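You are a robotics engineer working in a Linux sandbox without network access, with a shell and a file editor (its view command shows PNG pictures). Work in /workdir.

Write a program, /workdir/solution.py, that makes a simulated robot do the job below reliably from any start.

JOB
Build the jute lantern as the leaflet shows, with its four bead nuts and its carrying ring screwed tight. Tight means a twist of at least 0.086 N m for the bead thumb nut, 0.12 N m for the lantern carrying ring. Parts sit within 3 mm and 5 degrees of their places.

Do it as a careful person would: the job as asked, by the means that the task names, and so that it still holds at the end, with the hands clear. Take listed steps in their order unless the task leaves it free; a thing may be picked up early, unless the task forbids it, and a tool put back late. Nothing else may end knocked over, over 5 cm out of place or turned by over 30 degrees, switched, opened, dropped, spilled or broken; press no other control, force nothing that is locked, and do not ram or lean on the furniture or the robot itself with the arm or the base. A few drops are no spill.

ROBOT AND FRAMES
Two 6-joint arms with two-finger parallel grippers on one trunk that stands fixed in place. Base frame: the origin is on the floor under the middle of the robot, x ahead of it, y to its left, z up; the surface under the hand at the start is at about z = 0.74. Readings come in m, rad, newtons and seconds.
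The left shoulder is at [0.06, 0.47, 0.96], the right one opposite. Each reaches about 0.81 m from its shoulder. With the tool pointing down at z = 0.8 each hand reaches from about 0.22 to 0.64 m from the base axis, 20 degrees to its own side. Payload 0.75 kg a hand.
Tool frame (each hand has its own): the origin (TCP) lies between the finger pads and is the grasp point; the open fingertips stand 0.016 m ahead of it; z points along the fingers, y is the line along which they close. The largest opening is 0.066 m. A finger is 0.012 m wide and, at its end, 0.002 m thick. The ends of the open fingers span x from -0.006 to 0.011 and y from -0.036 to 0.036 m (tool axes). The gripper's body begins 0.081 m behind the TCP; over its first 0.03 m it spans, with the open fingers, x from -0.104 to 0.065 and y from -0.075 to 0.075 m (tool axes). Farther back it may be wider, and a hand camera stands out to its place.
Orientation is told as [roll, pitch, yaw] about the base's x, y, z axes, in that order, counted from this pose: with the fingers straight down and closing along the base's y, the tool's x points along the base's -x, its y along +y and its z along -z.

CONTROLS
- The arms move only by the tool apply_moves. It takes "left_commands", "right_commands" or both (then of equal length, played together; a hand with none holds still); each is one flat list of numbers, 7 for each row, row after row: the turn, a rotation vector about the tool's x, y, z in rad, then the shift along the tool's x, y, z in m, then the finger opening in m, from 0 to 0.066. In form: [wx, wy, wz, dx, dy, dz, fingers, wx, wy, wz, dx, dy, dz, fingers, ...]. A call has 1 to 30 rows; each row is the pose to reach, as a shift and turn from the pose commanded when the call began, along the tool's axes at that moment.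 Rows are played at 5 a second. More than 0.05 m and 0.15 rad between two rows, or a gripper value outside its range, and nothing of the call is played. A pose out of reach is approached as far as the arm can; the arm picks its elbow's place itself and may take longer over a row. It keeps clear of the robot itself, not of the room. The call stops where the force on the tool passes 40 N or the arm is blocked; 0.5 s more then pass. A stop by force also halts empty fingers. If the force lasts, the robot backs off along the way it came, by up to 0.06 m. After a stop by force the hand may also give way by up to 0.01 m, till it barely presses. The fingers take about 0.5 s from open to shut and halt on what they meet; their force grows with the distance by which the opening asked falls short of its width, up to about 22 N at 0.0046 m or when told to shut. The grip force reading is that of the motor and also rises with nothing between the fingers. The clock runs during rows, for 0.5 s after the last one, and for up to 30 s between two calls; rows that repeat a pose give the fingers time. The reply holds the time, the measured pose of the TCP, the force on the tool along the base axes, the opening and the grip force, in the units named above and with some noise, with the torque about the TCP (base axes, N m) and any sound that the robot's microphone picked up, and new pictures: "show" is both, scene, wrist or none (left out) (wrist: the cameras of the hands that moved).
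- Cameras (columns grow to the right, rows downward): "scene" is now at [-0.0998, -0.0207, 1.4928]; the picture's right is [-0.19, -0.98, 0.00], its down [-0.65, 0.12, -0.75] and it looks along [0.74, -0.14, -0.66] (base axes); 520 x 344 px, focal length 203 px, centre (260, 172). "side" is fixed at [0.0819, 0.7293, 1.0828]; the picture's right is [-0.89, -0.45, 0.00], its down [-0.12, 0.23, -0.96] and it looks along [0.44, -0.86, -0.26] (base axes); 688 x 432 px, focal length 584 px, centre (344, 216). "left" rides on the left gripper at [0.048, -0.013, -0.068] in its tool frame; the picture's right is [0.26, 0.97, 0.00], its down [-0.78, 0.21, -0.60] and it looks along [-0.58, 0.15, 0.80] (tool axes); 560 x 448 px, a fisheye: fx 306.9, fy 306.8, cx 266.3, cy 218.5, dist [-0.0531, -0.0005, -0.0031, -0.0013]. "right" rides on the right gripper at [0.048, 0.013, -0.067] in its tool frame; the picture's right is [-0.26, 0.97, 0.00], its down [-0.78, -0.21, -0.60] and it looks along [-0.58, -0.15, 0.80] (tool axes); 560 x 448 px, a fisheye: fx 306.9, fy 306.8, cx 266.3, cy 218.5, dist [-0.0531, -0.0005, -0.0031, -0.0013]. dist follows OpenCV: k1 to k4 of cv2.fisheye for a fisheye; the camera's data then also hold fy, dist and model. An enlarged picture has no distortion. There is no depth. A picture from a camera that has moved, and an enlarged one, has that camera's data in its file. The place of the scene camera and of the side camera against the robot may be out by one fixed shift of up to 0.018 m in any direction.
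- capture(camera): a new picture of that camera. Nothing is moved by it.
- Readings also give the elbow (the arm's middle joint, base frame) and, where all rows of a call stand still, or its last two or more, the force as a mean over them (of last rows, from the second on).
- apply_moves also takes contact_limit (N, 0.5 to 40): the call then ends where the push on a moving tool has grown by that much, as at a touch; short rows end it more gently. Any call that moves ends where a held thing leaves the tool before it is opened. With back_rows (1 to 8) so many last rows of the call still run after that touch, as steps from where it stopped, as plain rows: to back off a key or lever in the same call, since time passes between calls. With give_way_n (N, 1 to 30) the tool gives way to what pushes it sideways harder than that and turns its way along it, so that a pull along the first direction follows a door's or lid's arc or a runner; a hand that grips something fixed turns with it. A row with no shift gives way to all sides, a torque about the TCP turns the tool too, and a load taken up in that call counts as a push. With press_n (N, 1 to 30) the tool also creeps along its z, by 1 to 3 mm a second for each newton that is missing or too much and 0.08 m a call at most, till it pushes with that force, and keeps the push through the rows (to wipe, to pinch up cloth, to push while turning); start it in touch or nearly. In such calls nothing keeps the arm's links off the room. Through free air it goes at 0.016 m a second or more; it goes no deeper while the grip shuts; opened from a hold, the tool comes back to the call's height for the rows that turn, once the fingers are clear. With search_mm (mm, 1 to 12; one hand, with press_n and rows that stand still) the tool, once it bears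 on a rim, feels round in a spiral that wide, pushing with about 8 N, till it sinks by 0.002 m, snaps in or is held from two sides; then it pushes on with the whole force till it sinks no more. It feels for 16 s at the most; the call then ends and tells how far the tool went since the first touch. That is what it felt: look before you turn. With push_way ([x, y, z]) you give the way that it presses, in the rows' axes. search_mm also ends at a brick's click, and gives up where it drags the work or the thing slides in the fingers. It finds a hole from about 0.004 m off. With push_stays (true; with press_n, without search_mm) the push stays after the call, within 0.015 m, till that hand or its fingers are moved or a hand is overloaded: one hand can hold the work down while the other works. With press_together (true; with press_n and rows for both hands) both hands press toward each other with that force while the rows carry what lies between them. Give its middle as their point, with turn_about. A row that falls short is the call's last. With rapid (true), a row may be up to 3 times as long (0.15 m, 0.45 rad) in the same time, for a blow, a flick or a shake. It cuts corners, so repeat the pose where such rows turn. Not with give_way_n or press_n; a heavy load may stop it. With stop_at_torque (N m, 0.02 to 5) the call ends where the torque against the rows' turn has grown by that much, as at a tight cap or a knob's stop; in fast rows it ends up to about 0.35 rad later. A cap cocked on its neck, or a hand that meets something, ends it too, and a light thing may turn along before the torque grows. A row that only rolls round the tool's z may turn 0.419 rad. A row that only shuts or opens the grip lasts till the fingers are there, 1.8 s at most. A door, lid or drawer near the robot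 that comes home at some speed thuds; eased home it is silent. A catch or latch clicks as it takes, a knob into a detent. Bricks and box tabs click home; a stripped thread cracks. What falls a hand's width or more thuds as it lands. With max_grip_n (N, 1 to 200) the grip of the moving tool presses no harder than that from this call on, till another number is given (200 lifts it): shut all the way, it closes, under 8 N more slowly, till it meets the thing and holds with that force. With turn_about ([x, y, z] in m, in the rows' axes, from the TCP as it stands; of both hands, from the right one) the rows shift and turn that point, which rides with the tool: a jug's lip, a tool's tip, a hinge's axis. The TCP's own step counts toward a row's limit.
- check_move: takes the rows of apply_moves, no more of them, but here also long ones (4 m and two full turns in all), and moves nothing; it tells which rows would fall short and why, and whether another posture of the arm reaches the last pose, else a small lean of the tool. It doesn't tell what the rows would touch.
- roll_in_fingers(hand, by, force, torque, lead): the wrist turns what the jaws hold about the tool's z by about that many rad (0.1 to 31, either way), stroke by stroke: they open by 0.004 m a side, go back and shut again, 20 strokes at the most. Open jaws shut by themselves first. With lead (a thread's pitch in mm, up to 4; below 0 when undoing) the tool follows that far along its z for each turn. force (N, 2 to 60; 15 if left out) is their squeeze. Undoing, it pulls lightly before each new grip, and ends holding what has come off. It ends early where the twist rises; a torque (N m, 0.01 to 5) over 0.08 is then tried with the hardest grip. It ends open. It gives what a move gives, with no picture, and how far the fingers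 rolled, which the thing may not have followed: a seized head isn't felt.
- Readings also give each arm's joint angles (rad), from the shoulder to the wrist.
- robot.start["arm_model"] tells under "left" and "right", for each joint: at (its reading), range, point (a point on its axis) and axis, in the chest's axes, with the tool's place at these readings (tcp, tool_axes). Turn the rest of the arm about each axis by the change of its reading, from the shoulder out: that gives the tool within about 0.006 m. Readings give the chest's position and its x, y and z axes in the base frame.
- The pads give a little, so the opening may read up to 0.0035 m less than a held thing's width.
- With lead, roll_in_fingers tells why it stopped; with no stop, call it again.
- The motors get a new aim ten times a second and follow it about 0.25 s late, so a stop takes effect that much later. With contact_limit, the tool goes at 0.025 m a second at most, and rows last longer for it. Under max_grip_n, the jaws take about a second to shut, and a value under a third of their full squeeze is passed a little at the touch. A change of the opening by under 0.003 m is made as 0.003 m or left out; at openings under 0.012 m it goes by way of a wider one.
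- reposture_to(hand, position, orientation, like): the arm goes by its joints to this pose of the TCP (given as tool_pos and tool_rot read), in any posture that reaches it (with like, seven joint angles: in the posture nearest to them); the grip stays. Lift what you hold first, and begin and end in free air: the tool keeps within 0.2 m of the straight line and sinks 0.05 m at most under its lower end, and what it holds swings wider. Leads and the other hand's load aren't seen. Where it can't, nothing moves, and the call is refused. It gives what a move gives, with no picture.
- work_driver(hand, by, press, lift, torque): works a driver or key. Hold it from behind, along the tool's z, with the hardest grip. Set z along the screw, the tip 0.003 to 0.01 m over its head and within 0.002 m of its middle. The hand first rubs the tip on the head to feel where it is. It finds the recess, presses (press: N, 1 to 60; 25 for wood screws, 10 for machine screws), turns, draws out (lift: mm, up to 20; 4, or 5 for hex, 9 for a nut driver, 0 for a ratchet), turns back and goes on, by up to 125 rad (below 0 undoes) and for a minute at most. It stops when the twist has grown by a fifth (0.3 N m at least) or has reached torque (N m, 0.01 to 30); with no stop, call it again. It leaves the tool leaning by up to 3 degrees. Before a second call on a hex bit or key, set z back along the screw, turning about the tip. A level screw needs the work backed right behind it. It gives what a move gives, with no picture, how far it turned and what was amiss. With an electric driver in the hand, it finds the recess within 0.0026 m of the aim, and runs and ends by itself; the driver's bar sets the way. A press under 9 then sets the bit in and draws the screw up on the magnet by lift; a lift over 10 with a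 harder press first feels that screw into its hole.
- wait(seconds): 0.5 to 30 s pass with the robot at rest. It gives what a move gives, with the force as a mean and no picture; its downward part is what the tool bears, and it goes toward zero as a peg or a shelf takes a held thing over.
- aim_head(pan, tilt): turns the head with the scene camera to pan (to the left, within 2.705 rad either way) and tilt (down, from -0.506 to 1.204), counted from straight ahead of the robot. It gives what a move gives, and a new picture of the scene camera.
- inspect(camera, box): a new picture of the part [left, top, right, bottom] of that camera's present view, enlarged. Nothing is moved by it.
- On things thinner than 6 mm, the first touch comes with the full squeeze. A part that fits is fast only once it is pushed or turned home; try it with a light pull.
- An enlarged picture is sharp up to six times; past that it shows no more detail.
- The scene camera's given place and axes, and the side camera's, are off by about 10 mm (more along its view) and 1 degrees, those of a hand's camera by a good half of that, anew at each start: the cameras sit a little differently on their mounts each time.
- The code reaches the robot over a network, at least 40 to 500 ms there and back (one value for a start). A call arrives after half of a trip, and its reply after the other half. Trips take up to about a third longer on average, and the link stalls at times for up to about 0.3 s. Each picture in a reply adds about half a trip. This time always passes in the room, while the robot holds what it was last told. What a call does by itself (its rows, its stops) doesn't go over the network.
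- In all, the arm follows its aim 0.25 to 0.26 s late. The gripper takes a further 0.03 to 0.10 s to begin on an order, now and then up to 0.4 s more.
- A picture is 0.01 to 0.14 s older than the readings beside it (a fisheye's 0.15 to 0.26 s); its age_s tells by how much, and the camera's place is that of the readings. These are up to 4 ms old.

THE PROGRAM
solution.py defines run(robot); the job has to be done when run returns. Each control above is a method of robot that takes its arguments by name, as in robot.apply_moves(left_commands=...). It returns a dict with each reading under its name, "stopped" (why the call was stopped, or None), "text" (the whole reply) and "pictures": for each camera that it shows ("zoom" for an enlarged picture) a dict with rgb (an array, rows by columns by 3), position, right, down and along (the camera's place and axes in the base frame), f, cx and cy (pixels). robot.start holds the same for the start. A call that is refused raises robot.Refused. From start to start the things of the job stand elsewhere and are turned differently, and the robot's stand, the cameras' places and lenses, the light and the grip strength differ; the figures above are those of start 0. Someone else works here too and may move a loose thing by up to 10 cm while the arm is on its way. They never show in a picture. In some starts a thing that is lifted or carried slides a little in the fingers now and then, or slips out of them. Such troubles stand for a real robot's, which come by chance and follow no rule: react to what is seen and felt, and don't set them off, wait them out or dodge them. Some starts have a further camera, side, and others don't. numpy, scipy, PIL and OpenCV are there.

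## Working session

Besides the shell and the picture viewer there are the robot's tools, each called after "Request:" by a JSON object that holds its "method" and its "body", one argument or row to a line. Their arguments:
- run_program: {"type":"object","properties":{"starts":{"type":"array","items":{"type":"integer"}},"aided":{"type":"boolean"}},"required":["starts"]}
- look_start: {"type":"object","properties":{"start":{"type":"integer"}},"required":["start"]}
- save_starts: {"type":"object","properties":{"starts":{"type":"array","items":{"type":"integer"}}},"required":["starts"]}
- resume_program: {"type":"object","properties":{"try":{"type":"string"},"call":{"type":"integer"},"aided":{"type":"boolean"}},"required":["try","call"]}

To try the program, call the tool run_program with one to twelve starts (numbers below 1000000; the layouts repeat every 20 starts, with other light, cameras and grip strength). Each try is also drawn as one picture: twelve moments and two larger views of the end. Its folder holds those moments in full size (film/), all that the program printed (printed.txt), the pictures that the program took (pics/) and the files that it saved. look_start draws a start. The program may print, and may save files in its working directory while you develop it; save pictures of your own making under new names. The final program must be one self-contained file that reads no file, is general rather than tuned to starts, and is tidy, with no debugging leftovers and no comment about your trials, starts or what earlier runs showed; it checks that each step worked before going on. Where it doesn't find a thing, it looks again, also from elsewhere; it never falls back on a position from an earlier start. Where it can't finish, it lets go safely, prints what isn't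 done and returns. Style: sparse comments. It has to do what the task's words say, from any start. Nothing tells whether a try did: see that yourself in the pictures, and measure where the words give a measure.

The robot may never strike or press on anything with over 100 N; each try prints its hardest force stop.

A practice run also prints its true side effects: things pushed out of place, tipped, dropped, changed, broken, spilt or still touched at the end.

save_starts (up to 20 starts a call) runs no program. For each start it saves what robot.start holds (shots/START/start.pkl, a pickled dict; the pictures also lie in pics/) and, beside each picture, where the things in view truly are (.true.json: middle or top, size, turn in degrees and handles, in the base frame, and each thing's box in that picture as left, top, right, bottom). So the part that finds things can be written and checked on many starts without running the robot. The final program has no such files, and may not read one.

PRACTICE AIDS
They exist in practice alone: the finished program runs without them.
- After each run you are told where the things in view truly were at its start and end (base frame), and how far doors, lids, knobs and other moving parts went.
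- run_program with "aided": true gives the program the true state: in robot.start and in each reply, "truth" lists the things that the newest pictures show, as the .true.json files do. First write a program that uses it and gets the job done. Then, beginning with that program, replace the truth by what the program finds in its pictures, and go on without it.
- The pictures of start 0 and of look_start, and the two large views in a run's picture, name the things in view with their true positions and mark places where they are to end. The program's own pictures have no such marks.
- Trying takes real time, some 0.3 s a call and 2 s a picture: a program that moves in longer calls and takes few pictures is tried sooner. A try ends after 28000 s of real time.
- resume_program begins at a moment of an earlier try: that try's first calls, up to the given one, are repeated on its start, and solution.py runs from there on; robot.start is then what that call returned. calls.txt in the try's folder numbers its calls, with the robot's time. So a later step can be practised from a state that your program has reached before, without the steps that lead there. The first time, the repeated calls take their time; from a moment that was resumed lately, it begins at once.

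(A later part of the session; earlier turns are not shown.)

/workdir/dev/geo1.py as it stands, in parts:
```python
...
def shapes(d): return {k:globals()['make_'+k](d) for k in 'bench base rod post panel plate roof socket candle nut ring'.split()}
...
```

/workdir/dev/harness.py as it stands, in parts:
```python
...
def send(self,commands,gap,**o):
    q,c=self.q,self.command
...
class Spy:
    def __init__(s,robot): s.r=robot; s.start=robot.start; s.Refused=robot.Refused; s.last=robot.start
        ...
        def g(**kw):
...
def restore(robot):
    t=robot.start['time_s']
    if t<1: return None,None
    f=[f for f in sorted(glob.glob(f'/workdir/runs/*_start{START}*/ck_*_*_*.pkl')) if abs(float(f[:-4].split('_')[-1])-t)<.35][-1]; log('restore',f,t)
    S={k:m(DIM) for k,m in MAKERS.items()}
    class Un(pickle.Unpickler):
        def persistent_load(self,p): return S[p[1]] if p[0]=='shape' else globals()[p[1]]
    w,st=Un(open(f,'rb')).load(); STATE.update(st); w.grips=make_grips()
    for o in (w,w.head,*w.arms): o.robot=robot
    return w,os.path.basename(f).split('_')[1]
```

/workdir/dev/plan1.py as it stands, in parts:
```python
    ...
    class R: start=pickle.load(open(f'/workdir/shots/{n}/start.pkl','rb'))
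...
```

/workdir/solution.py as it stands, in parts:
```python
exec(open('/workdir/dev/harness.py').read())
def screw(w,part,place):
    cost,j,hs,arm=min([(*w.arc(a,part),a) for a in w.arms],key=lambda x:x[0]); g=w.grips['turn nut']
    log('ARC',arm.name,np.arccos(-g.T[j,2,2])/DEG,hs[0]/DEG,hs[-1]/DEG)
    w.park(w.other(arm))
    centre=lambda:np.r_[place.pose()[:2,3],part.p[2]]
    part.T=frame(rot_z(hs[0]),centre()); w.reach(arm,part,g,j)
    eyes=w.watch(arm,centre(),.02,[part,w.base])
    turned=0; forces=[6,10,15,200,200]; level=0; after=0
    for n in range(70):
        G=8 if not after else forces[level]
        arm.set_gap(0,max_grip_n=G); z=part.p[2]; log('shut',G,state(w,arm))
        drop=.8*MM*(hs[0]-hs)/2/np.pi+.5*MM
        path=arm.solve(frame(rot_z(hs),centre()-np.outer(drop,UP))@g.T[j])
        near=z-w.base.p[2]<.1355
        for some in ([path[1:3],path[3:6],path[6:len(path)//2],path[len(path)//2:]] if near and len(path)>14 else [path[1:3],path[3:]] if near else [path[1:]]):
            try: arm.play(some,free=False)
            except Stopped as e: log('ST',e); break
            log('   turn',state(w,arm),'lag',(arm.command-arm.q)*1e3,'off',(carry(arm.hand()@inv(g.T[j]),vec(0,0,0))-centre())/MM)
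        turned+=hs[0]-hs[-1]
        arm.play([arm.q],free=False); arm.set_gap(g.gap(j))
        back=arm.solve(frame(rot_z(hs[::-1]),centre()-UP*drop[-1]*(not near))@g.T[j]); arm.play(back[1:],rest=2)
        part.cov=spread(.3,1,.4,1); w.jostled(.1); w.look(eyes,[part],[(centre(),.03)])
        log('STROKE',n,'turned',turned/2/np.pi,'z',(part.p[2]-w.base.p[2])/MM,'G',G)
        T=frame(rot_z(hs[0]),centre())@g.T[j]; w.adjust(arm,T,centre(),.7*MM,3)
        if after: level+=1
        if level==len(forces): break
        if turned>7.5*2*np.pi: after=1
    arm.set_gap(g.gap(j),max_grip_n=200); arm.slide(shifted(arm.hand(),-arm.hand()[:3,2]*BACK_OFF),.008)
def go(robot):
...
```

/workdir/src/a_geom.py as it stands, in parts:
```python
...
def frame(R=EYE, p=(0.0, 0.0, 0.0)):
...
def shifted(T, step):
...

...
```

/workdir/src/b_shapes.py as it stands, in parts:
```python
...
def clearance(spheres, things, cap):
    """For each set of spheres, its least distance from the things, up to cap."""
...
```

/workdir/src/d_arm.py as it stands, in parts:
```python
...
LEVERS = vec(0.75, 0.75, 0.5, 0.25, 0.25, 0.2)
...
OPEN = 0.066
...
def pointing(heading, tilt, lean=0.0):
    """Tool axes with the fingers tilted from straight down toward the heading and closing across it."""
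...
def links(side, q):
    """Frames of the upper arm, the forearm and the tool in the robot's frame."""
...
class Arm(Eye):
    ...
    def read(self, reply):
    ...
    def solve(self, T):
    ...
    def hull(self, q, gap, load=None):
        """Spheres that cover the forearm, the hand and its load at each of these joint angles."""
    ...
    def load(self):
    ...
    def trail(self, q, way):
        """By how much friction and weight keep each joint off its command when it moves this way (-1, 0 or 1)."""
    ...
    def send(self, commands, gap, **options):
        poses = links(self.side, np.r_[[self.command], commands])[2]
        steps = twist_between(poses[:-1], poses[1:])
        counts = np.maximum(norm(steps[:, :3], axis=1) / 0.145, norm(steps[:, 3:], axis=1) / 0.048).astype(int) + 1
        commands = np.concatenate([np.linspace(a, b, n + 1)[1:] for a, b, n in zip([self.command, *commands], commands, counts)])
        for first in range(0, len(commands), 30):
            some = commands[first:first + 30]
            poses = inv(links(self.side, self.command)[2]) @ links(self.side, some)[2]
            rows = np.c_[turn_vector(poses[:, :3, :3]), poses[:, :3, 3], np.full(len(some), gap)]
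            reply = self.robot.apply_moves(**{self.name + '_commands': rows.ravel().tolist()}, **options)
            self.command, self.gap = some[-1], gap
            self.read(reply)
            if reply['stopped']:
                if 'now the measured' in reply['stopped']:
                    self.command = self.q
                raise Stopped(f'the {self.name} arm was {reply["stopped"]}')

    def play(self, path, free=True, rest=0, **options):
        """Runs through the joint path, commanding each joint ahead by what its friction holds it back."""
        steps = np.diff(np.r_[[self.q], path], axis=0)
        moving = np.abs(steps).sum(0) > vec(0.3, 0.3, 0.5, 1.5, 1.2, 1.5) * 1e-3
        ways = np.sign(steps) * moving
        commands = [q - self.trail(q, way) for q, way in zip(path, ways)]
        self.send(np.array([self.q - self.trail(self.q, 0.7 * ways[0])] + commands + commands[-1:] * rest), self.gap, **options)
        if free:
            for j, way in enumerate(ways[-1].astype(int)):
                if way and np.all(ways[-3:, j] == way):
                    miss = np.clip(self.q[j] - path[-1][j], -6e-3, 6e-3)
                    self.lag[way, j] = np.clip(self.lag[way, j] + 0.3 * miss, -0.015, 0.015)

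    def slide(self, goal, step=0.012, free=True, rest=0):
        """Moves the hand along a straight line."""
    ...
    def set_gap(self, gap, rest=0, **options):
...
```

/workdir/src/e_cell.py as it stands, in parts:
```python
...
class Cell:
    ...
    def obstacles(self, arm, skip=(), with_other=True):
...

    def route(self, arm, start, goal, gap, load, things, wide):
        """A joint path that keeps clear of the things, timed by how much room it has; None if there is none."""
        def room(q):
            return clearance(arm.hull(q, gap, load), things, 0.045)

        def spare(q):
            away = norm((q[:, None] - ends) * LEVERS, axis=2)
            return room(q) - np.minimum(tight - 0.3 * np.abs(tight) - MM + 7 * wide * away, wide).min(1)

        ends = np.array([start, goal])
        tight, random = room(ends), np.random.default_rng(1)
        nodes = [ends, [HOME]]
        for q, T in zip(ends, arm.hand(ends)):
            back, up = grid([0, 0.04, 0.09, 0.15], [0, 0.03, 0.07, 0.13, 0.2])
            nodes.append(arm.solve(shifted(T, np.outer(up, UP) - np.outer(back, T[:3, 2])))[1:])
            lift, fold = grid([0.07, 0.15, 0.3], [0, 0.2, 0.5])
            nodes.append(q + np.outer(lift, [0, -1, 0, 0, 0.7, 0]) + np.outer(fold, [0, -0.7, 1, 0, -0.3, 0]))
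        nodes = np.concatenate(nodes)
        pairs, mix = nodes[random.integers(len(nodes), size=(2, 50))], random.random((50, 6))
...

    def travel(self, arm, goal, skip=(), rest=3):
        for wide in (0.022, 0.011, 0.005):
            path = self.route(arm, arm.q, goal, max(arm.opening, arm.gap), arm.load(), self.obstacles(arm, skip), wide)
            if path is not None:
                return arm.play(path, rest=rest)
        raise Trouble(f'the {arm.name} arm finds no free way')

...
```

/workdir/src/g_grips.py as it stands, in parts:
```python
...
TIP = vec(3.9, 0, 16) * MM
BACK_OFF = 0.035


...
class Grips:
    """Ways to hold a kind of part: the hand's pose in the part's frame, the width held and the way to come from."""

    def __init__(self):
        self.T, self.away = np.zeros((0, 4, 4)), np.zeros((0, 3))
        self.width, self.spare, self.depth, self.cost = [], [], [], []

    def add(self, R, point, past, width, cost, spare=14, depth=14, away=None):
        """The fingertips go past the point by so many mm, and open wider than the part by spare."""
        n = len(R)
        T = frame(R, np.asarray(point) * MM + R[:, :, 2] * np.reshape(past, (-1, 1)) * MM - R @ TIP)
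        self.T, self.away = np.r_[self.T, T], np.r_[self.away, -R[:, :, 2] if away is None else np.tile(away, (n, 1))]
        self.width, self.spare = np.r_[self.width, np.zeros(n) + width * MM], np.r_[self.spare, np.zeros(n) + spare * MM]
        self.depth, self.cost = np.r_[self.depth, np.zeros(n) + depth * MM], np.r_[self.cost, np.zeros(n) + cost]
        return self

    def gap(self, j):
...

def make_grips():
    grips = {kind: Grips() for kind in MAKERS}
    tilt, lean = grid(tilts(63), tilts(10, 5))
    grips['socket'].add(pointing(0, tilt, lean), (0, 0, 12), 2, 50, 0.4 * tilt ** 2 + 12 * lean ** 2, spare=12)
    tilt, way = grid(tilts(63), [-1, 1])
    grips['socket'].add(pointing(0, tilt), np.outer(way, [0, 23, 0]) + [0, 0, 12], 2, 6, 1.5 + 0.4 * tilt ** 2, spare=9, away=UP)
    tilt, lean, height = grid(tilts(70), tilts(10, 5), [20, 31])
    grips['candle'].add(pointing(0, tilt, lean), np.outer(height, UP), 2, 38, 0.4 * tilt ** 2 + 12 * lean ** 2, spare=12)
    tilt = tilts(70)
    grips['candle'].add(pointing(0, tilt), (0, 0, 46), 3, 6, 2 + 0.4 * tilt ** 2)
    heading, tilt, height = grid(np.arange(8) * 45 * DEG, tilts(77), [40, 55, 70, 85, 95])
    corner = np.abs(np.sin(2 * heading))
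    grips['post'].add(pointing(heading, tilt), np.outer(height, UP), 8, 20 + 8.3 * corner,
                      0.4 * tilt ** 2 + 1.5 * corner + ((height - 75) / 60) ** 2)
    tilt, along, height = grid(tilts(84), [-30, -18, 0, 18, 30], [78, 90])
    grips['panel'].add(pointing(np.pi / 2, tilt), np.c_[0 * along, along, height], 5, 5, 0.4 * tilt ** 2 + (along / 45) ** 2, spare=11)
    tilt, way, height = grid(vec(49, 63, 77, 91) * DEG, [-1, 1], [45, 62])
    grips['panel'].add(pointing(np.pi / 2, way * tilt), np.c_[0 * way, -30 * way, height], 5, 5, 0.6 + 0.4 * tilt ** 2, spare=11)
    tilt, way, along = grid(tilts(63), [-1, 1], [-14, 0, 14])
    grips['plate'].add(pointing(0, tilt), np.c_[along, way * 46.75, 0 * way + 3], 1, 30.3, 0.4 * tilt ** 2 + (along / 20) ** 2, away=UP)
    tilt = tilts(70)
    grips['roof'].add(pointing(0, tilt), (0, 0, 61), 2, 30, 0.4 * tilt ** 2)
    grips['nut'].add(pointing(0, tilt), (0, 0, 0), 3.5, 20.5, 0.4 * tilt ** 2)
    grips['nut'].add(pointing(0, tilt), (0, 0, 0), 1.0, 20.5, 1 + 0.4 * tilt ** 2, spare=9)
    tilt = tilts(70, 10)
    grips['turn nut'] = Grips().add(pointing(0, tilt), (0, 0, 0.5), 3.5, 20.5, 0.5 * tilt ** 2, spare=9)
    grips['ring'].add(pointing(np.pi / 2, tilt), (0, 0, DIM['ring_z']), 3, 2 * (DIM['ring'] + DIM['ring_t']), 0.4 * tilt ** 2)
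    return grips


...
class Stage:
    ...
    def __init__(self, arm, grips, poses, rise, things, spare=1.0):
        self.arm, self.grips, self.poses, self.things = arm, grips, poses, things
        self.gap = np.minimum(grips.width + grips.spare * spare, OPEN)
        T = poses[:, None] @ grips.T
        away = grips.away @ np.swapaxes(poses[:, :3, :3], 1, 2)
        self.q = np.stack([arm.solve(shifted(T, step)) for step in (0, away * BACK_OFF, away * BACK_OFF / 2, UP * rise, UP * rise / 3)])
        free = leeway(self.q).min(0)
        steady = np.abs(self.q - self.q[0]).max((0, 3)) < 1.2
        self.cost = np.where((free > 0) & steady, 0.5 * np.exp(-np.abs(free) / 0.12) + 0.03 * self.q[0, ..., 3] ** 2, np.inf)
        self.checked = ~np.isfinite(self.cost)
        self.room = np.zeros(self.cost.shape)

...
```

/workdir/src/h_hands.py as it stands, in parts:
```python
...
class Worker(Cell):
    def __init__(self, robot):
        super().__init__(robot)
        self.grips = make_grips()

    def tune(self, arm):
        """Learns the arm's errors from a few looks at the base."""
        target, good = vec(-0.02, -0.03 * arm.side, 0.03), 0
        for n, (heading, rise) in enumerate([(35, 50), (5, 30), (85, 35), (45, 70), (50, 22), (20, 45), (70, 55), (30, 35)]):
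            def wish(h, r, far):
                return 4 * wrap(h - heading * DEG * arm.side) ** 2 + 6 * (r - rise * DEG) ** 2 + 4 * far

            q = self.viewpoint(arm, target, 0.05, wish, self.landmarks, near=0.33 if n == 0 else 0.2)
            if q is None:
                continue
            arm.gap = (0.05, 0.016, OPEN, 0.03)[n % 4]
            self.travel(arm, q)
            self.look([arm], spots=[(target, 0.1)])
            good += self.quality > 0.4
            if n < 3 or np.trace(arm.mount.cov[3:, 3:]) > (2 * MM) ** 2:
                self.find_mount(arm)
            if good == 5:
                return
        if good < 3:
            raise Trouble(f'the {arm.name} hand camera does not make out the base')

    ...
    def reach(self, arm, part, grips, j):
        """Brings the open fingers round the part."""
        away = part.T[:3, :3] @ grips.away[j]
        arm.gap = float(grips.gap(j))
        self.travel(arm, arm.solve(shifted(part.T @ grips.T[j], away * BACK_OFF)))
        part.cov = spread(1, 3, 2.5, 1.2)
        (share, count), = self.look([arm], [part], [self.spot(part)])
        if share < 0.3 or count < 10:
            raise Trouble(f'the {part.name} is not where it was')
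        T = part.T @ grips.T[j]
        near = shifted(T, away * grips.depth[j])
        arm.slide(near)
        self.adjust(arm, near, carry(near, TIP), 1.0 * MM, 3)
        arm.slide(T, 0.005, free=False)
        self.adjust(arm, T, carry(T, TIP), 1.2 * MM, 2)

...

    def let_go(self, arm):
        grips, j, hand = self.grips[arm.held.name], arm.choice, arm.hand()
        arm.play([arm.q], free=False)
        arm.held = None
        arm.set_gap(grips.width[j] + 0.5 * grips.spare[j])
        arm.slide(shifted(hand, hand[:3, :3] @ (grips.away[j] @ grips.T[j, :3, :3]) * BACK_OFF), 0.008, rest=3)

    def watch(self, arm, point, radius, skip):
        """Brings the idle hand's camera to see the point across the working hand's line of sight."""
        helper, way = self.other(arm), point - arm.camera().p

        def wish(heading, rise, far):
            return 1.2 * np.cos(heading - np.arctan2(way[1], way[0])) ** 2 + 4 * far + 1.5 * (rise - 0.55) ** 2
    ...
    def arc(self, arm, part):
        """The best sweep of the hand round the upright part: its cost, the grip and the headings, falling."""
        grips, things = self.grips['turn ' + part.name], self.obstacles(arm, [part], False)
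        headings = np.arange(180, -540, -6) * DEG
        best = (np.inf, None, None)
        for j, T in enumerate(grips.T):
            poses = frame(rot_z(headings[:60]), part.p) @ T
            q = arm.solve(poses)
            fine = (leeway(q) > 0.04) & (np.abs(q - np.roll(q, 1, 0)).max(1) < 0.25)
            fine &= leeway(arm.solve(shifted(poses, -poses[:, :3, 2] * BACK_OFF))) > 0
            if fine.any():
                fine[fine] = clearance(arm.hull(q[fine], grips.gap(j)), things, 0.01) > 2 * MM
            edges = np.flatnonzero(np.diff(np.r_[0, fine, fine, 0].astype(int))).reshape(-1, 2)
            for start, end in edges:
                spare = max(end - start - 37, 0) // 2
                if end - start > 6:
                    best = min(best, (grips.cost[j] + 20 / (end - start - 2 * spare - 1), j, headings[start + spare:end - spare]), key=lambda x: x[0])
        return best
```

```bash
cd /workdir && cat > tools/lg <<'E'
#!/bin/bash
# lg RUN [from-pattern] [n] : condensed log; V=pattern to drop
sed -n "/${2:-CHECKPOINT}/,\$p" /workdir/runs/$1/log.txt | grep -v -E "^\s+(File|\^|~|raise|w\.|self\.|arm\.|return|try|if |go\(|for |finally)|Traceback|${V:-zzzz}" | sed -E 's/\[ +/[/g; s/ +/ /g; s/([0-9])\.([0-9])[0-9]+/\1.\2/g; s/-0\.0?([] ])/0\1/g; s/([[ ])0\.0?([] ])/\10\2/g; s/([0-9])\.([] ])/\1\2/g; s/ \]/]/g' | cut -c1-${W:-170} | head -${3:-80}
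E
V='look|post 0\.[5-9]' tools/lg 011_start30 'CHECKPOINT 2'; echo; V='look' tools/lg 011_start25 'CHECKPOINT 5'
```

```text
[156 276s] CHECKPOINT 2
[156 276s] PLAN post straight right 0.1 w 20.0
[164 306s] grip post 19.2 20.0 [0 -0.2 0 0.7 0.8 -0.1]
[174 324s] insert post h 140.9 due inf misses 0 [-0.1 0.1 0.4 -0.5 1.9] [0.1 -0.1 0]
[185 334s] insert post h 120.4 due 127.0 misses 0 [0 0 0 -0.5 0] [0 0.2 0]
[196 343s] insert post h 103.5 due 106.0 misses 0 [0.1 -0.2 0.4 -0.4 -0.7] [-0.1 0.1 0]
[198 349s] insert post h 76.4 due 83.5 misses 0 [0.3 -0.1 0.1 -0.6 0] [-0.1 0.1 0]
[200 352s] insert post h 51.1 due 56.4 misses 0 [0 -0.3 0.1 -0.1 -0.4] [0 0.2 0]
[202 356s] insert post h 24.9 due 31.1 misses 0 [0.1 -0.1 -0.1 0.5 0] [-0.1 0.2 0]
[213 364s] insert post h 0.5 due 4.0 misses 0 [0.1 0 0.2 -0.2 -0.3] [-0.1 0.2 0]
[220 371s] PLACED post [0 0 0.1 -0.1 -0.3 0.2]
[220 371s] CHECKPOINT 3
[220 371s] PLAN post straight right 0 w 20.0
[230 402s] grip post 19.2 20.0 [0 -0.3 0.1 0.4 0 1.3]
[241 423s] insert post h 138.2 due inf misses 0 [0 0.3 0.5 1.2 -1.0] [0.1 -0.1 0]
[252 433s] insert post h 122.3 due 127.0 misses 0 [0 0 0.1 -0.1 0] [0 0.1 0]
[263 443s] insert post h 96.8 due 106.0 misses 0 [-0.2 0.2 0.1 -0.7 0] [0 -0.1 0]
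[265 448s] insert post h 69.4 due 76.8 misses 0 [-0.3 0 -0.2 -0.2 -0.6] [-0.1 0.1 0]
[267 452s] insert post h 41.1 due 49.4 misses 0 [-0.1 0.1 -0.1 -0.1 -1.0] [-0.1 0.1 0]
[273 455s] insert post h 13.3 due 21.1 misses 0 [0 0.1 0 -0.7 -0.7] [-0.1 0.2 0]
[281 462s] insert post h 0.3 due 4.0 misses 0 [-0.1 -0.1 0.2 -0.3 -0.5] [0 0 0]
[288 470s] PLACED post [0 0 0.4 -0.3 -0.4 0.1]
[288 470s] CHECKPOINT 4
[288 470s] PLAN post straight right 0.1 w 20.0
[298 499s] grip post 19.2 20.0 [0 0 0.0 -0.1 -0.2 -0.3]
[309 522s] insert post h 143.8 due inf misses 0 [0.3 -0.1 0.4 0.9 0.1] [-0.1 0.1 0]
[320 532s] insert post h 122.5 due 127.0 misses 0 [0 0.1 -0.2 -0.6 -0.2] [-0.1 0.1 0]
[328 539s] insert post h 100.9 due 106.0 misses 0 [0 0.1 0 -0.6 0.2] [-0.1 0.2 0]
[330 544s] insert post h 72.8 due 80.9 misses 0 [-0.1 0 -0.2 0.1 -1.0] [-0.1 0.2 0]
[332 548s] insert post h 44.9 due 52.8 misses 0 [0 0 0.1 -0.6 -0.4] [-0.1 0.1 0]
[338 551s] insert post h 17.9 due 24.9 misses 0 [0 0.1 0 0.3 -0.8] [-0.1 0.1 0]
[349 561s] insert post h 0.2 due 4.0 misses 0 [0.1 0 0 -0.3 -0.3] [-0.1 0.2 0]
[356 568s] PLACED post [0 0 0.1 -0.7 -0.3 0]
[356 568s] CHECKPOINT 5
[356 568s] PLAN post straight right 0 w 20.0
[364 596s] grip post 19.2 20.0 [0 -0.2 -0.2 0.4 0.7 0.1]
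[374 616s] insert post h 143.3 due inf misses 0 [-0.1 0.3 0.2 -1.5 -0.8] [0 0 0.0]
[382 623s] insert post h 121.9 due 127.0 misses 0 [0 0.1 -0.1 -0.7 0.8] [-0.1 0.1 0]
[389 628s] insert post h 106.6 due 106.0 misses 0 [-1 1.6 -0.6 -0.9 -0.8] [-0.1 0.2 0]
[397 635s] insert post h 100.7 due 106.0 misses 1 [0.3 -0.4 2.2 0.7 0.7] [-0.1 0.2 0]
[399 641s] insert post h 74.0 due 80.7 misses 0 [-0.2 0 0.0 0 0.5] [-0.1 0.2 0]
[401 645s] insert post h 45.9 due 54.0 misses 0 [0 0.1 0.2 -0.4 0.6] [-0.1 0.1 0]
[407 648s] insert post h 19.0 due 25.9 misses 0 [0 0.3 0.1 -0.4 0.3] [-0.1 0.1 0]
[418 658s] insert post h 0.3 due 4.0 misses 0 [0 -0.2 0 0.4 0.2] [-0.1 0.1 0]
[425 665s] PLACED post [0 -0.2 -0.2 0 0 -0.1]
[425 665s] CHECKPOINT 6
[425 665s] PLAN panel straight right 0 w 5.0
[428 680s] STOPPED stopped in row 9 (right hand): the held thing left the tool; the commanded pose is now the measured one
 arm, turn_by = self.fetch(part, place)
<run_path>.Stopped: the right arm was stopped in row 9 (right hand): the held thing left the tool; the commanded pose is now the measured one

[392 596s] CHECKPOINT 5
[392 596s] PLAN post straight right 0 w 20.0
[397 617s] post 0.7/99 p[-130.3 -135.2 0] lean[0 0.0] yaw89.8 d [0 0 -0.1 -0.3 -0.2 0]
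[400 622s] grip post 19.0 20.0 [0 0 0 0.7 0 -0.8]
[402 624s] post 0.7/155 p[-128.6 -134.2 30.8] lean[0 -0.1] yaw89.1 d [0 0.1 -0.5 -0.3 0 0.5]
[410 640s] post 0.8/530 p[-45.7 -46.6 153.1] lean[0 0.0] yaw0.4 d [0 0.0 0.2 0.1 -0.1 -0.1]
[410 640s] insert post h 140.9 due inf misses 0 [0 0 0.1 0 0.1] [0 -0.1 0]
[421 648s] post 0.8/558 p[-46.4 -47.4 137.4] lean[0.1 0.2] yaw0.5 d [0 0 0 0 0 0.1]
[421 648s] insert post h 125.2 due 127.0 misses 0 [-0.1 0 0.2 -0.6 -0.6] [0 0.1 0]
[429 654s] post 0.8/570 p[-46.3 -46.7 115.5] lean[0.3 0.1] yaw0.1 d [0 0 0 0.1 -0.3 0.1]
[429 654s] insert post h 103.3 due 106.0 misses 0 [0 0.2 -0.1 -0.6 0] [-0.1 0.1 0]
[431 658s] post 0.8/154 p[-45.2 -46.1 89.9] lean[0.1 0.1] yaw0 d [0 0 -0.1 0 0.1 -0.1]
[431 658s] insert post h 77.6 due 83.3 misses 0 [0 0 -0.2 0.4 0.5] [-0.1 0.1 0]
[433 662s] post 0.8/153 p[-45.4 -46.5 63.7] lean[0 0.1] yaw0.1 d [0 0 -0.1 -0.2 0.1 0]
[433 662s] insert post h 51.5 due 57.6 misses 0 [0 -0.1 -0.1 0.2 0.2] [-0.1 0.1 0]
[435 665s] post 0.8/157 p[-45.7 -46.5 37.2] lean[0 0] yaw0.3 d [0 0 0 0.2 -0.2 0.1]
[435 665s] insert post h 24.9 due 31.5 misses 0 [0 -0.1 0 0 0.1] [-0.1 0.1 0]
[442 669s] post 0.8/303 p[-46.3 -47.3 12.8] lean[0 0.3] yaw0.1 d [-0.1 0 -0.1 0.3 -0.1 0.1]
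[442 669s] insert post h 0.6 due 4.0 misses 0 [-0.2 0 0 -0.3 -0.5] [0 0.1 0]
[449 675s] post 0.7/280 p[-45.7 -47.1 12.2] lean[0 0.1] yaw0.5 d [0 0 0.4 0.2 0 -0.4]
[449 675s] PLACED post [0 0 0.4 0.3 -0.4 0]
[449 675s] CHECKPOINT 6
[449 675s] PLAN panel straight right 0.2 w 5.0
[454 693s] panel 0.4/62 p[81.2 -335.0 2.0] lean[1.3 0] yaw-178.6 d [0 1.3 1.3 1.2 0 0]
[459 701s] STOPPED stopped in row 6 (right hand): the held thing left the tool; the commanded pose is now the measured one
 arm, turn_by = self.fetch(part, place)
<run_path>.Stopped: the right arm was stopped in row 6 (right hand): the held thing left the tool; the commanded pose is now the measured one
```

```bash
cd /workdir && W=200 tools/lg 011_start36 'CHECKPOINT 4'; for s in 25 36 20; do V='look| 0\.[5-9]/|insert post' tools/lg 011_start$s 'CHECKPOINT 0' 22; echo; done; grep -h "misses [1-9]" runs/011*/log.txt | cut -c1-100
```

```text
[333 483s] CHECKPOINT 4
[333 483s] PLAN post stopover left 1.4 w 20.0
[337 506s] look49 q=0.7 l[0 0.1 0 -0.4 0.1 -0.3] base [-0.5 -0.1 0] 0.1s
[337 506s] post 0.7/92 p[-129.9 200.0 0.5] lean[0.1 -0.2] yaw89.8 d [0.2 0.1 -0.2 0 0.0 0.5]
[343 514s] grip post 19.3 20.0 [0 0.6 0.1 -0.7 0.9 -2.7]
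[345 516s] look50 q=0.7 l[0 0.0 0 0 0.1 0] base [-0.5 -0.1 0] 0.2s
[345 516s] post 0.7/116 p[-129.3 199.4 34.0] lean[0.4 0.8] yaw90.2 d [-0.7 0.1 0.4 0 -0.4 0.3]
[350 531s] look51 q=0.7 l[0 0 0 0 0.0 0] s[0 0 0 0.2 0.1 0] base [-0.5 -0.1 0] 0.2s
[350 531s] post 0.6/146 p[-159.7 179.8 15.4] lean[-0.4 0.1] yaw0.2 d [0 -0.4 0.2 0.1 0.1 -2.5]
[360 544s] look52 q=0.8 l[0 0 0 0.0 0 0] base [-0.5 -0.1 0] 0.1s
[360 544s] post 0.1/77 p[-158.4 180.2 0] lean[-0.1 0] yaw0.9 d [0 -0.1 0.9 1.5 0.2 0]
[360 544s] PLAN post straight right 0.1 w 20.0
[365 564s] look53 q=0.8 r[0 0 0 0 0 0.0] base [-0.5 -0.1 0] 0.2s
[365 564s] post 0.1/67 p[-159.7 178.3 0.6] lean[-0.4 -0.4] yaw1.7 d [0.5 -0.3 0.8 -1.2 -1.9 0.5]
 arm, turn_by = self.fetch(part, place)
<run_path>.Trouble: the post is not where it was
[51 80s] CHECKPOINT 0
[51 80s] PLAN socket stopover left 1.9 w 50.0
[55 92s] socket 0.8/365 p[-92.5 263.7 0] lean[0.3 0.2] yaw-123.0 d [-0.2 0.3 0 -0.5 -0.2 0]
[60 99s] grip socket 47.9 50.0 [0.1 0.2 -0.1 0.3 0.1 0.2]
[63 101s] socket 0.8/408 p[-92.3 263.7 31.9] lean[0.2 0.5] yaw-123.0 d [0 0.2 0 0 -0.1 0.1]
[68 112s] socket 0.7/420 p[-160.2 59.7 15.6] lean[0.1 -0.2] yaw-90.0 d [0 0 0 -0.2 -0.5 0.3]
[76 122s] socket 0.8/365 p[-159.7 60.0 -0.3] lean[0 0.4] yaw-90.0 d [-0.4 0 0 0.2 0 -0.3]
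[76 122s] PLAN socket straight right 0.5 w 50.0
[82 143s] socket 0.8/337 p[-159.9 60.5 0] lean[0 0] yaw110.0 d [0.5 0 0 -0.1 0.5 0.4]
[85 148s] grip socket 48.9 50.0 [-0.2 0.1 0.1 0.4 -0.2 -1.2]
[88 150s] socket 0.8/378 p[-158.8 61.8 32.2] lean[-0.3 -0.5] yaw109.7 d [0.3 0 0 0.2 0.3 -0.1]
[97 174s] socket 0.7/562 p[-0.9 -0.3 30.6] lean[-0.2 0.1] yaw-180.0 d [-0.1 -0.1 0 0.7 -0.4 0.1]
[97 174s] insert socket h 18.5 due inf misses 0 [-0.1 -0.2 0 -1.1 -0.3] [-0.1 0.1 0]
[108 182s] socket 0.8/473 p[1.1 1.2 17.0] lean[-0.7 -0.1] yaw-179.9 d [-0.1 -0.3 0 -0.3 -0.2 0]
[108 182s] insert socket h 5.0 due 4.0 misses 0 [0.1 -0.7 0 0.7 1.2] [0.1 -0.1 0]
[120 192s] socket 0.8/433 p[0.4 0.1 12.4] lean[-0.1 0.3] yaw-178.7 d [0 -0.1 0 0.2 0.1 0]
[120 192s] insert socket h 0.3 due 4.0 misses 1 [-0.3 -0.1 1.1 -0.2 -0.1] [0 0.2 0]
[128 198s] socket 0.8/533 p[0.1 -0.3 12.2] lean[0 0] yaw-178.7 d [0.2 0.1 0 -0.1 0 -0.1]
[128 198s] PLACED socket [0 0 1.2 -0.4 -0.5 0.1]
[128 198s] CHECKPOINT 1
[128 198s] PLAN candle straight right 0.3 w 38.0
[134 224s] candle 0.8/145 p[38.1 -323.3 -0.4] lean[-0.3 0.2] yaw-2.0 d [-0.2 -0.3 0 0.1 -0.3 0]

[50 75s] CHECKPOINT 0
[50 75s] PLAN socket stopover left 2.7 w 50.0
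[54 85s] socket 0.7/315 p[-114.5 380.6 0.1] lean[0.2 0.1] yaw-114.0 d [-0.1 0.2 0 -0.5 -2.3 0.1]
[59 92s] grip socket 49.0 50.0 [0.5 -0.4 -0.2 0.3 0.1 2.5]
[62 95s] socket 0.7/322 p[-111.8 379.6 31.9] lean[-0.3 0.3] yaw-114.0 d [-0.3 -0.1 0 0.1 -1.2 0]
[67 115s] socket 0.6/366 p[-161.6 -26.4 14.1] lean[0.5 -0.6] yaw-69.9 d [0.4 0.3 0 -0.9 1.7 0]
[75 124s] socket 0.7/312 p[-160.6 -32.1 -0.2] lean[0 0.0] yaw-70.0 d [0 0 0 -0.6 -2.1 -0.2]
[75 124s] PLAN socket straight right 0.7 w 50.0
[81 145s] socket 0.8/337 p[-161.8 -31.0 0.3] lean[0.4 -0.3] yaw170.0 d [0.4 0.3 0 -1.1 1.1 0.5]
[88 154s] grip socket 49.0 50.0 [0.3 -0.2 -0.2 1.0 1.0 2.7]
[91 156s] socket 0.8/377 p[-160.3 -28.2 34.6] lean[0.2 -0.9] yaw170.1 d [0.4 0 0 -0.1 0 0.5]
[100 185s] socket 0.8/514 p[0.2 -2.8 27.2] lean[0.3 -0.1] yaw-90.3 d [0.3 0 0 1.0 -0.3 0.2]
[100 185s] insert socket h 15.2 due inf misses 0 [0.1 0.2 -0.2 0 -2.7] [-0.1 0.1 0]
[111 193s] socket 0.8/466 p[1.4 0.6 16.7] lean[-0.5 -0.6] yaw-89.9 d [0.3 -0.2 0 -0.3 -0.3 0]
[111 193s] insert socket h 4.7 due 4.0 misses 0 [0.6 -0.5 0.1 0.9 0.7] [0 0.2 0]
[123 203s] socket 0.8/430 p[0 -0.1 12.1] lean[0.2 0] yaw-89.0 d [0.2 -0.1 0 0.1 0.2 0.2]
[123 203s] insert socket h 0 due 4.0 misses 1 [0 0.1 0.9 0 0.2] [0 0.1 0]
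[131 209s] socket 0.8/487 p[-0.2 0 12.1] lean[0 -0.1] yaw-89.1 d [0 -0.1 0 0 0.0 0]
[131 209s] PLACED socket [0.1 -0.1 0.9 -0.1 0.2 0]
[131 209s] CHECKPOINT 1
[131 209s] PLAN candle straight right 0.2 w 38.0
[138 236s] candle 0.7/136 p[-140.9 -255.8 -0.6] lean[-0.3 -0.2] yaw73.0 d [0.2 -0.3 0 0 0.1 -0.1]

[49 79s] CHECKPOINT 0
[49 79s] PLAN socket stopover left 3.7 w 50.0
[52 89s] socket 0.8/343 p[-66.5 353.4 -0.4] lean[-0.7 -0.2] yaw10.0 d [0.2 -0.7 0 0.4 0.4 -0.4]
[56 95s] grip socket 48.8 50.0 [-0.1 0.1 0 -0.6 -0.8 0.9]
[59 98s] socket 0.7/378 p[-64.5 352.8 29.7] lean[-0.9 0.2] yaw10.1 d [-0.2 0 0 -0.3 0.2 -0.1]
[64 117s] socket 0.7/396 p[-161.4 33.1 13.5] lean[0.2 -0.3] yaw-60.0 d [-0.1 0 0 -0.4 -0.2 0.4]
[71 126s] socket 0.8/343 p[-159.8 29.4 -0.5] lean[-0.3 0.2] yaw-60.0 d [-0.2 -0.3 0 0.2 -0.5 -0.5]
[71 126s] PLAN socket straight right 2.4 w 50.0
[77 146s] socket 0.8/366 p[-160.8 29.4 0.2] lean[-0.5 0] yaw40.0 d [0.2 -0.1 0 -1.0 0 0.7]
[83 155s] grip socket 48.5 50.0 [0 -0.1 0 0.2 1.2 0.8]
[86 158s] socket 0.7/410 p[-161.4 30.2 29.7] lean[-0.6 0] yaw40.2 d [0 -0.1 0 1.2 0.8 0.4]
[95 181s] socket 0.7/693 p[0.8 -1.6 28.1] lean[0.5 -0.1] yaw0 d [0.3 0.2 0 0.8 -0.4 0]
[95 181s] insert socket h 16.1 due inf misses 0 [0.1 0.4 0 0.6 -1.6] [0 0 0]
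[102 186s] socket 0.8/530 p[-0.3 0.1 12.2] lean[0 -0.1] yaw0.1 d [0.1 -0.2 0 0 0.0 -0.2]
[102 186s] insert socket h 0.2 due 4.0 misses 0 [0.1 0 0 -0.4 0.1] [-0.1 0.2 0]
[110 193s] socket 0.8/578 p[-0.2 0.1 12.2] lean[0 0] yaw0.1 d [0 0 0 0 0.0 0]
[110 193s] PLACED socket [0 0.0 0 -0.4 0.1 0.1]
[110 193s] CHECKPOINT 1
[110 193s] PLAN candle straight right 0.6 w 38.0
[117 221s] candle 0.7/170 p[-169.1 -284.7 -0.8] lean[0.1 0.4] yaw156.0 d [-0.4 0.1 0 -1.1 0.2 -0.3]
[123 229s] grip candle 36.6 38.0 [0.1 -0.3 0.1 0.3 0.5 0]
[125 232s] candle 0.7/94 p[-168.9 -282.8 30.5] lean[0.1 0.2] yaw156.2 d [0 -0.1 0 0 0.3 0.8]

[120 192s] insert socket h 0.37 due 4.00 misses 1 [-0.32 -0.17  1.18 -0.24 -0.18] [0.01 0.2  0.08]
[397 635s] insert post h 100.73 due 106.00 misses 1 [ 0.36 -0.42  2.29  0.73  0.77] [-0.16  0.22 -0.
[123 203s] insert socket h 0.06 due 4.00 misses 1 [ 0.05  0.18  0.95 -0.01  0.2 ] [-0.05  0.14 -0.03
[293 448s] insert post h 125.38 due 127.00 misses 1 [ 0.16  0.08  2.27 -0.48  0.92] [-0.14  0.2   0.
```

```bash
cd /workdir && python3 tools/mont.py /tmp/m.png 2 0.6 runs/011_start36/looks/051.jpg runs/011_start36/looks/052.jpg; python3 - <<'E'
exec(open('/workdir/dev/lib.py').read())
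S=pickle.load(open('/workdir/runs/011_start36/servo.pkl','rb'))
for s in S:
    n,name,q0,c0,cmds,L,q1,lag,gap,f1,f2=s
    if 350<n<360: print(n,name,f1,f2,L,gap,' p1',links(-1,q1)[2][:3,3]/MM,'cmd',links(-1,cmds[-1])[2][:3,3]/MM,'z',links(-1,q1)[2][:3,2],'y',links(-1,q1)[2][:3,1])
E
```

```text
351 left slide adjust 2 0.0  p1 [395.5  32.7 841.1] cmd [394.24  34.93 834.06] z [ 0.05 -0.15 -0.99] y [-1.   -0.01 -0.05]
352 left slide adjust 2 0.0  p1 [396.2  32.1 841.3] cmd [398.25  33.12 837.71] z [ 0.04 -0.14 -0.99] y [-1.   -0.01 -0.04]
353 left slide adjust 2 0.0  p1 [396.4  31.9 841.2] cmd [394.56  35.78 831.6 ] z [ 0.04 -0.14 -0.99] y [-1.   -0.01 -0.04]
354 left slide adjust 2 0.0  p1 [396.3  31.6 841.1] cmd [394.41  36.23 830.1 ] z [ 0.04 -0.15 -0.99] y [-1.   -0.01 -0.04]
355 left slide adjust 2 0.0  p1 [396.6  31.  840.7] cmd [394.23  36.84 828.59] z [ 0.04 -0.15 -0.99] y [-1.   -0.01 -0.04]
356 left slide lower 10 0.0  p1 [395.1  34.5 824.3] cmd [394.94  38.7  819.05] z [ 0.03 -0.13 -0.99] y [-1.   -0.01 -0.03]
357 left let_go set_down 2 0.0  p1 [395.2  34.2 826.4] cmd [397.95  31.5  838.34] z [ 0.03 -0.13 -0.99] y [-1.   -0.01 -0.03]
358 left let_go set_down 1 0.027  p1 [395.8  33.5 826.3] cmd [397.95  31.5  838.34] z [ 0.03 -0.13 -0.99] y [-1.   -0.   -0.03]
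359 left slide let_go 9 0.027  p1 [397.   37.2 863.4] cmd [401.8   34.59 891.01] z [ 0.04 -0.14 -0.99] y [-1.   -0.01 -0.04]
```

View /tmp/m.png

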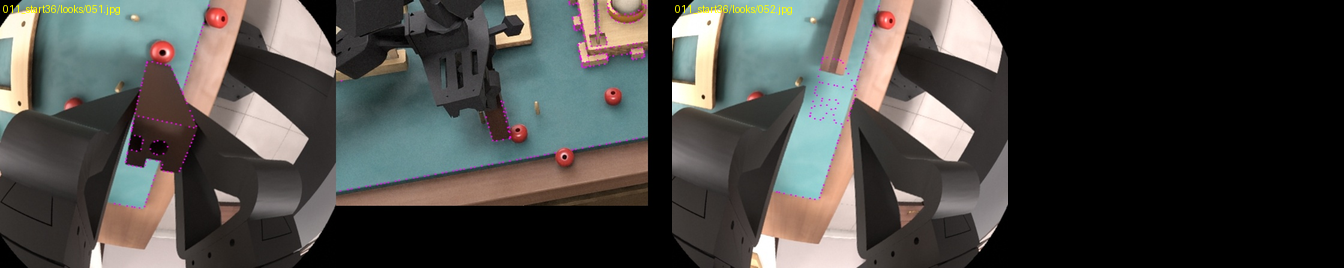

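```bash
cd /workdir && cat > dev/ed.py <<'E'
def sub(f,a,b,n=1):
    f='/workdir/'+f; s=open(f).read(); assert s.count(a)>=1,(f,a); open(f,'w').write(s.replace(a,b) if n==0 else s.replace(a,b,n))
E
python3 - <<'E'
exec(open('/workdir/dev/ed.py').read())
sub('src/e_cell.py','''    def route(self, arm, start, goal, gap, load, things, wide):
        """A joint path that keeps clear of the things, timed by how much room it has; None if there is none."""
        def room(q):
            return clearance(arm.hull(q, gap, load), things, 0.045)

        def spare(q):
            away = norm((q[:, None] - ends) * LEVERS, axis=2)
            return room(q) - np.minimum(tight - 0.3 * np.abs(tight) - MM + 7 * wide * away, wide).min(1)

        ends = np.array([start, goal])
''','''    def route(self, arm, goal, gap, wide):
        """A joint path that keeps clear of all things, timed by how much room it has; None if there is none."""
        def away(q):
            return norm((q[:, None] - ends) * LEVERS, axis=2)

        def room(q):
            widest = gaps + (gaps.max() - gaps) * np.clip(away(q) / 0.03 - 1, 0, 1)
            return clearance(arm.hull(q, widest.min(1), load), things, 0.045)

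        def spare(q):
            return room(q) - np.minimum(tight - 0.3 * np.abs(tight) - MM + 7 * wide * away(q), wide).min(1)

        ends, gaps = np.array([arm.q, goal]), np.maximum(vec(arm.gap, gap), arm.opening if arm.held else 0)
        load, things = arm.load(), self.obstacles(arm)
''')
sub('src/e_cell.py','''    def travel(self, arm, goal, skip=(), rest=3):
        for wide in (0.022, 0.011, 0.005):
            path = self.route(arm, arm.q, goal, max(arm.opening, arm.gap), arm.load(), self.obstacles(arm, skip), wide)
            if path is not None:
                return arm.play(path, rest=rest)
''','''    def travel(self, arm, goal, gap=None, rest=3):
        """Goes there by a free way, and changes the opening once the fingers are in the clear."""
        gap = arm.gap if gap is None else gap
        for wide in (0.022, 0.011, 0.005):
            path = self.route(arm, goal, gap, wide)
            if path is not None:
                gone = norm((path - arm.q) * LEVERS, axis=1)
                return arm.play(path, rest=rest, gap=np.where(np.maximum.accumulate(gone) < min(0.06, gone[-1] / 2), arm.gap, gap))
''')
sub('src/d_arm.py','''        poses = links(self.side, np.r_[[self.command], commands])[2]
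''','''        poses = links(self.side, np.r_[[self.command], commands])[2]
''')
sub('src/d_arm.py','''        for first in range(0, len(commands), 30):
            some = commands[first:first + 30]
''','''        gaps = np.repeat(gap + 0 * counts, counts)
        for first in range(0, len(commands), 30):
            some, gap = commands[first:first + 30], gaps[first:first + 30]
''')
sub('src/d_arm.py','np.full(len(some), gap)]','gap]')
sub('src/d_arm.py','self.command, self.gap = some[-1], gap','self.command, self.gap = some[-1], gap[-1]')
sub('src/d_arm.py','''    def play(self, path, free=True, rest=0, **options):''','''    def play(self, path, free=True, rest=0, gap=None, **options):''')
sub('src/d_arm.py','''        self.send(np.array([self.q - self.trail(self.q, 0.7 * ways[0])] + commands + commands[-1:] * rest), self.gap, **options)
''','''        gap = self.gap if gap is None else np.pad(gap, (1, rest), 'edge')
        self.send(np.array([self.q - self.trail(self.q, 0.7 * ways[0])] + commands + commands[-1:] * rest), gap, **options)
''')
sub('src/h_hands.py','''            arm.gap = (0.05, 0.016, OPEN, 0.03)[n % 4]
            self.travel(arm, q)
''','''            self.travel(arm, q, (0.05, 0.016, OPEN, 0.03)[n % 4])
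''')
sub('src/h_hands.py','''        arm.gap = float(grips.gap(j))
        self.travel(arm, arm.solve(shifted(part.T @ grips.T[j], away * BACK_OFF)))
''','''        self.travel(arm, arm.solve(shifted(part.T @ grips.T[j], away * grips.back[j])), grips.gap(j))
''')
sub('src/h_hands.py','''    def let_go(self, arm):
        grips, j, hand = self.grips[arm.held.name], arm.choice, arm.hand()
        arm.play([arm.q], free=False)
        arm.held = None
        arm.set_gap(grips.width[j] + 0.5 * grips.spare[j])
        arm.slide(shifted(hand, hand[:3, :3] @ (grips.away[j] @ grips.T[j, :3, :3]) * BACK_OFF), 0.008, rest=3)
''','''    def let_go(self, arm):
        """Opens as wide as there is room for, and backs off until the fingers are clear."""
        grips, j, hand = self.grips[arm.held.name], arm.choice, arm.hand()
        back = hand[:3, :3] @ (grips.away[j] @ grips.T[j, :3, :3]) * grips.back[j]
        q, things = arm.solve(shifted(hand, np.outer([0, 0.5, 1], back))), self.obstacles(arm)
        gaps = np.minimum(grips.width[j] + grips.spare[j] * vec(2, 1.5, 1, 0.75), OPEN)
        roomy = [gap for gap in gaps if clearance(arm.hull(q, gap), things, 0.01).min() > 3 * MM]
        arm.play([arm.q], free=False)
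        arm.held = None
        arm.set_gap(roomy[0] if roomy else grips.width[j] + 0.5 * grips.spare[j])
        arm.slide(shifted(hand, back), 0.007, rest=3)
''')
sub('src/h_hands.py','''        near = shifted(T, away * grips.depth[j])
''','''        near = shifted(T, away * (grips.back[j] - 0.018))
''')
sub('src/h_hands.py','''shifted(poses, -poses[:, :3, 2] * BACK_OFF)''','''shifted(poses, -poses[:, :3, 2] * grips.back[j])''')
sub('src/h_hands.py','self.grips = make_grips()','self.grips = make_grips(self.shapes)')
sub('src/g_grips.py','''BACK_OFF = 0.035
''','')
sub('src/g_grips.py','''    def __init__(self):
        self.T, self.away = np.zeros((0, 4, 4)), np.zeros((0, 3))
        self.width, self.spare, self.depth, self.cost = [], [], [], []

    def add(self, R, point, past, width, cost, spare=14, depth=14, away=None):
        """The fingertips go past the point by so many mm, and open wider than the part by spare."""
        n = len(R)
        T = frame(R, np.asarray(point) * MM + R[:, :, 2] * np.reshape(past, (-1, 1)) * MM - R @ TIP)
        self.T, self.away = np.r_[self.T, T], np.r_[self.away, -R[:, :, 2] if away is None else np.tile(away, (n, 1))]
        self.width, self.spare = np.r_[self.width, np.zeros(n) + width * MM], np.r_[self.spare, np.zeros(n) + spare * MM]
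        self.depth, self.cost = np.r_[self.depth, np.zeros(n) + depth * MM], np.r_[self.cost, np.zeros(n) + cost]
        return self
''','''    def __init__(self, shape):
        self.box = np.array([shape.corners.min(0), shape.corners.max(0)])
        self.T, self.away = np.zeros((0, 4, 4)), np.zeros((0, 3))
        self.width, self.spare, self.back, self.cost = [], [], [], []

    def add(self, R, point, past, width, cost, spare=14, away=None):
        """The fingertips go past the point by so many mm, and open wider than the part by spare."""
        n = len(R)
        tip = np.asarray(point) * MM + R[:, :, 2] * np.reshape(past, (-1, 1)) * MM
        away = -R[:, :, 2] if away is None else np.tile(away, (n, 1))
        inside = np.where(away > 0, self.box[1] - tip, tip - self.box[0]) + 5 * MM * np.abs(R[:, :, 0])
        back = (inside / np.maximum(np.abs(away), 1e-6)).min(1) + 0.02
        self.T, self.away = np.r_[self.T, frame(R, tip - R @ TIP)], np.r_[self.away, away]
        self.width, self.spare = np.r_[self.width, np.zeros(n) + width * MM], np.r_[self.spare, np.zeros(n) + spare * MM]
        self.back, self.cost = np.r_[self.back, back], np.r_[self.cost, np.zeros(n) + cost]
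        return self
''')
sub('src/g_grips.py','''def make_grips():
    grips = {kind: Grips() for kind in MAKERS}''','''def make_grips(shapes):
    grips = {kind: Grips(shape) for kind, shape in shapes.items()}''')
sub('src/g_grips.py',"Grips().add(pointing(0, tilt), (0, 0, 0.5)","Grips(shapes['nut']).add(pointing(0, tilt), (0, 0, 0.5)")
sub('src/g_grips.py','''        away = grips.away @ np.swapaxes(poses[:, :3, :3], 1, 2)
        self.q = np.stack([arm.solve(shifted(T, step)) for step in (0, away * BACK_OFF, away * BACK_OFF / 2, UP * rise, UP * rise / 3)])''','''        back = grips.away * grips.back[:, None] @ np.swapaxes(poses[:, :3, :3], 1, 2)
        self.q = np.stack([arm.solve(shifted(T, step)) for step in (0, back, back / 2, UP * rise, UP * rise / 3)])''')
sub('dev/harness.py','w.grips=make_grips()','w.grips=make_grips(w.shapes)')
sub('solution.py','*BACK_OFF)','*g.back[j])')
E
grep -n "BACK_OFF\|depth\[" src/*.py | head; python3 dev/plan2.py 5
```

```text
src/c_vision.py:99:            hit = (enter > 0) & (enter < np.where(slope >= 0, t, np.inf).min(1)) & (enter < depth[some[few]])
src/c_vision.py:101:            depth[i], owner[i], paint[i], rise[i] = enter[hit], k, paints[face], planes[face, :3] @ R[2]
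src/c_vision.py:127:    seen &= np.any(depth > distance - 0.3 * MM - grain, 0) | ((depth[0] + depth[1]) / 2 > distance - slack / 3)
src/c_vision.py:129:    seen &= ~flat | (np.abs(depth[0] - depth[1]) > slack)
5 [ 0.51 -0.15] soc oL2.0 (3s) | can R0.3 | pos R0.6 | pos R0.1 | pos R1.0 | pos R0.1 | pan R0.2 | pan nL2.0 (4s) | pan nL2.1 (2s) | pan R0.0 | pla R0.7 | nut R3.6 r132@30 | nut R0.6 r216@0 l66@40 | nut R0.9 r222@0 | nut R0.6 r216@0 | roo R0.0
```

```bash
cd /workdir && ls runs/011_start{30,25,20}/ck_6* && sed -n '424,427p' runs/011_start30/calls.txt; sed -n '448,451p' runs/011_start25/calls.txt; tail -12 runs/011_start20/calls.txt
```

```text
runs/011_start20/ck_6_418_634.1.pkl
runs/011_start25/ck_6_449_674.6.pkl
runs/011_start30/ck_6_425_665.4.pkl
424 666.2 s inspect
425 666.6 s inspect
426 674.4 s apply_moves
427 677.1 s apply_moves
448 675.1 s inspect
449 675.2 s inspect
450 682.7 s apply_moves
451 684.7 s apply_moves
409 628.1 s capture
410 628.3 s inspect
411 628.6 s inspect
412 630.6 s apply_moves
413 631.6 s apply_moves
414 634.1 s apply_moves
415 634.3 s capture
416 634.5 s capture
417 634.8 s inspect
418 635.0 s inspect
419 642.6 s apply_moves
420 646.6 s apply_moves
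```

```bash
cd /workdir && cat > tools/ck <<'E'
#!/bin/bash
# ck RUN : call numbers to resume at for each checkpoint
for f in $(ls /workdir/runs/$1/ck_*.pkl | sort -t_ -k4 -n); do t=${f##*_}; t=${t%.pkl}; echo -n "$(basename $f | cut -d_ -f2):$(grep " $t s" /workdir/runs/$1/calls.txt | grep -v -E 'capture|inspect' | tail -1 | cut -d' ' -f1) "; done; echo
E
chmod +x tools/ck; for s in 30 25 20; do tools/ck 011_start$s; done
```

```text
0:50 1:105 2:151 3:216 4:284 5:352 6:421 
0:51 1:123 2:167 3:235 4:301 5:388 6:445 
0:49 1:105 2:154 3:220 4:287 5:353 6:414 
```

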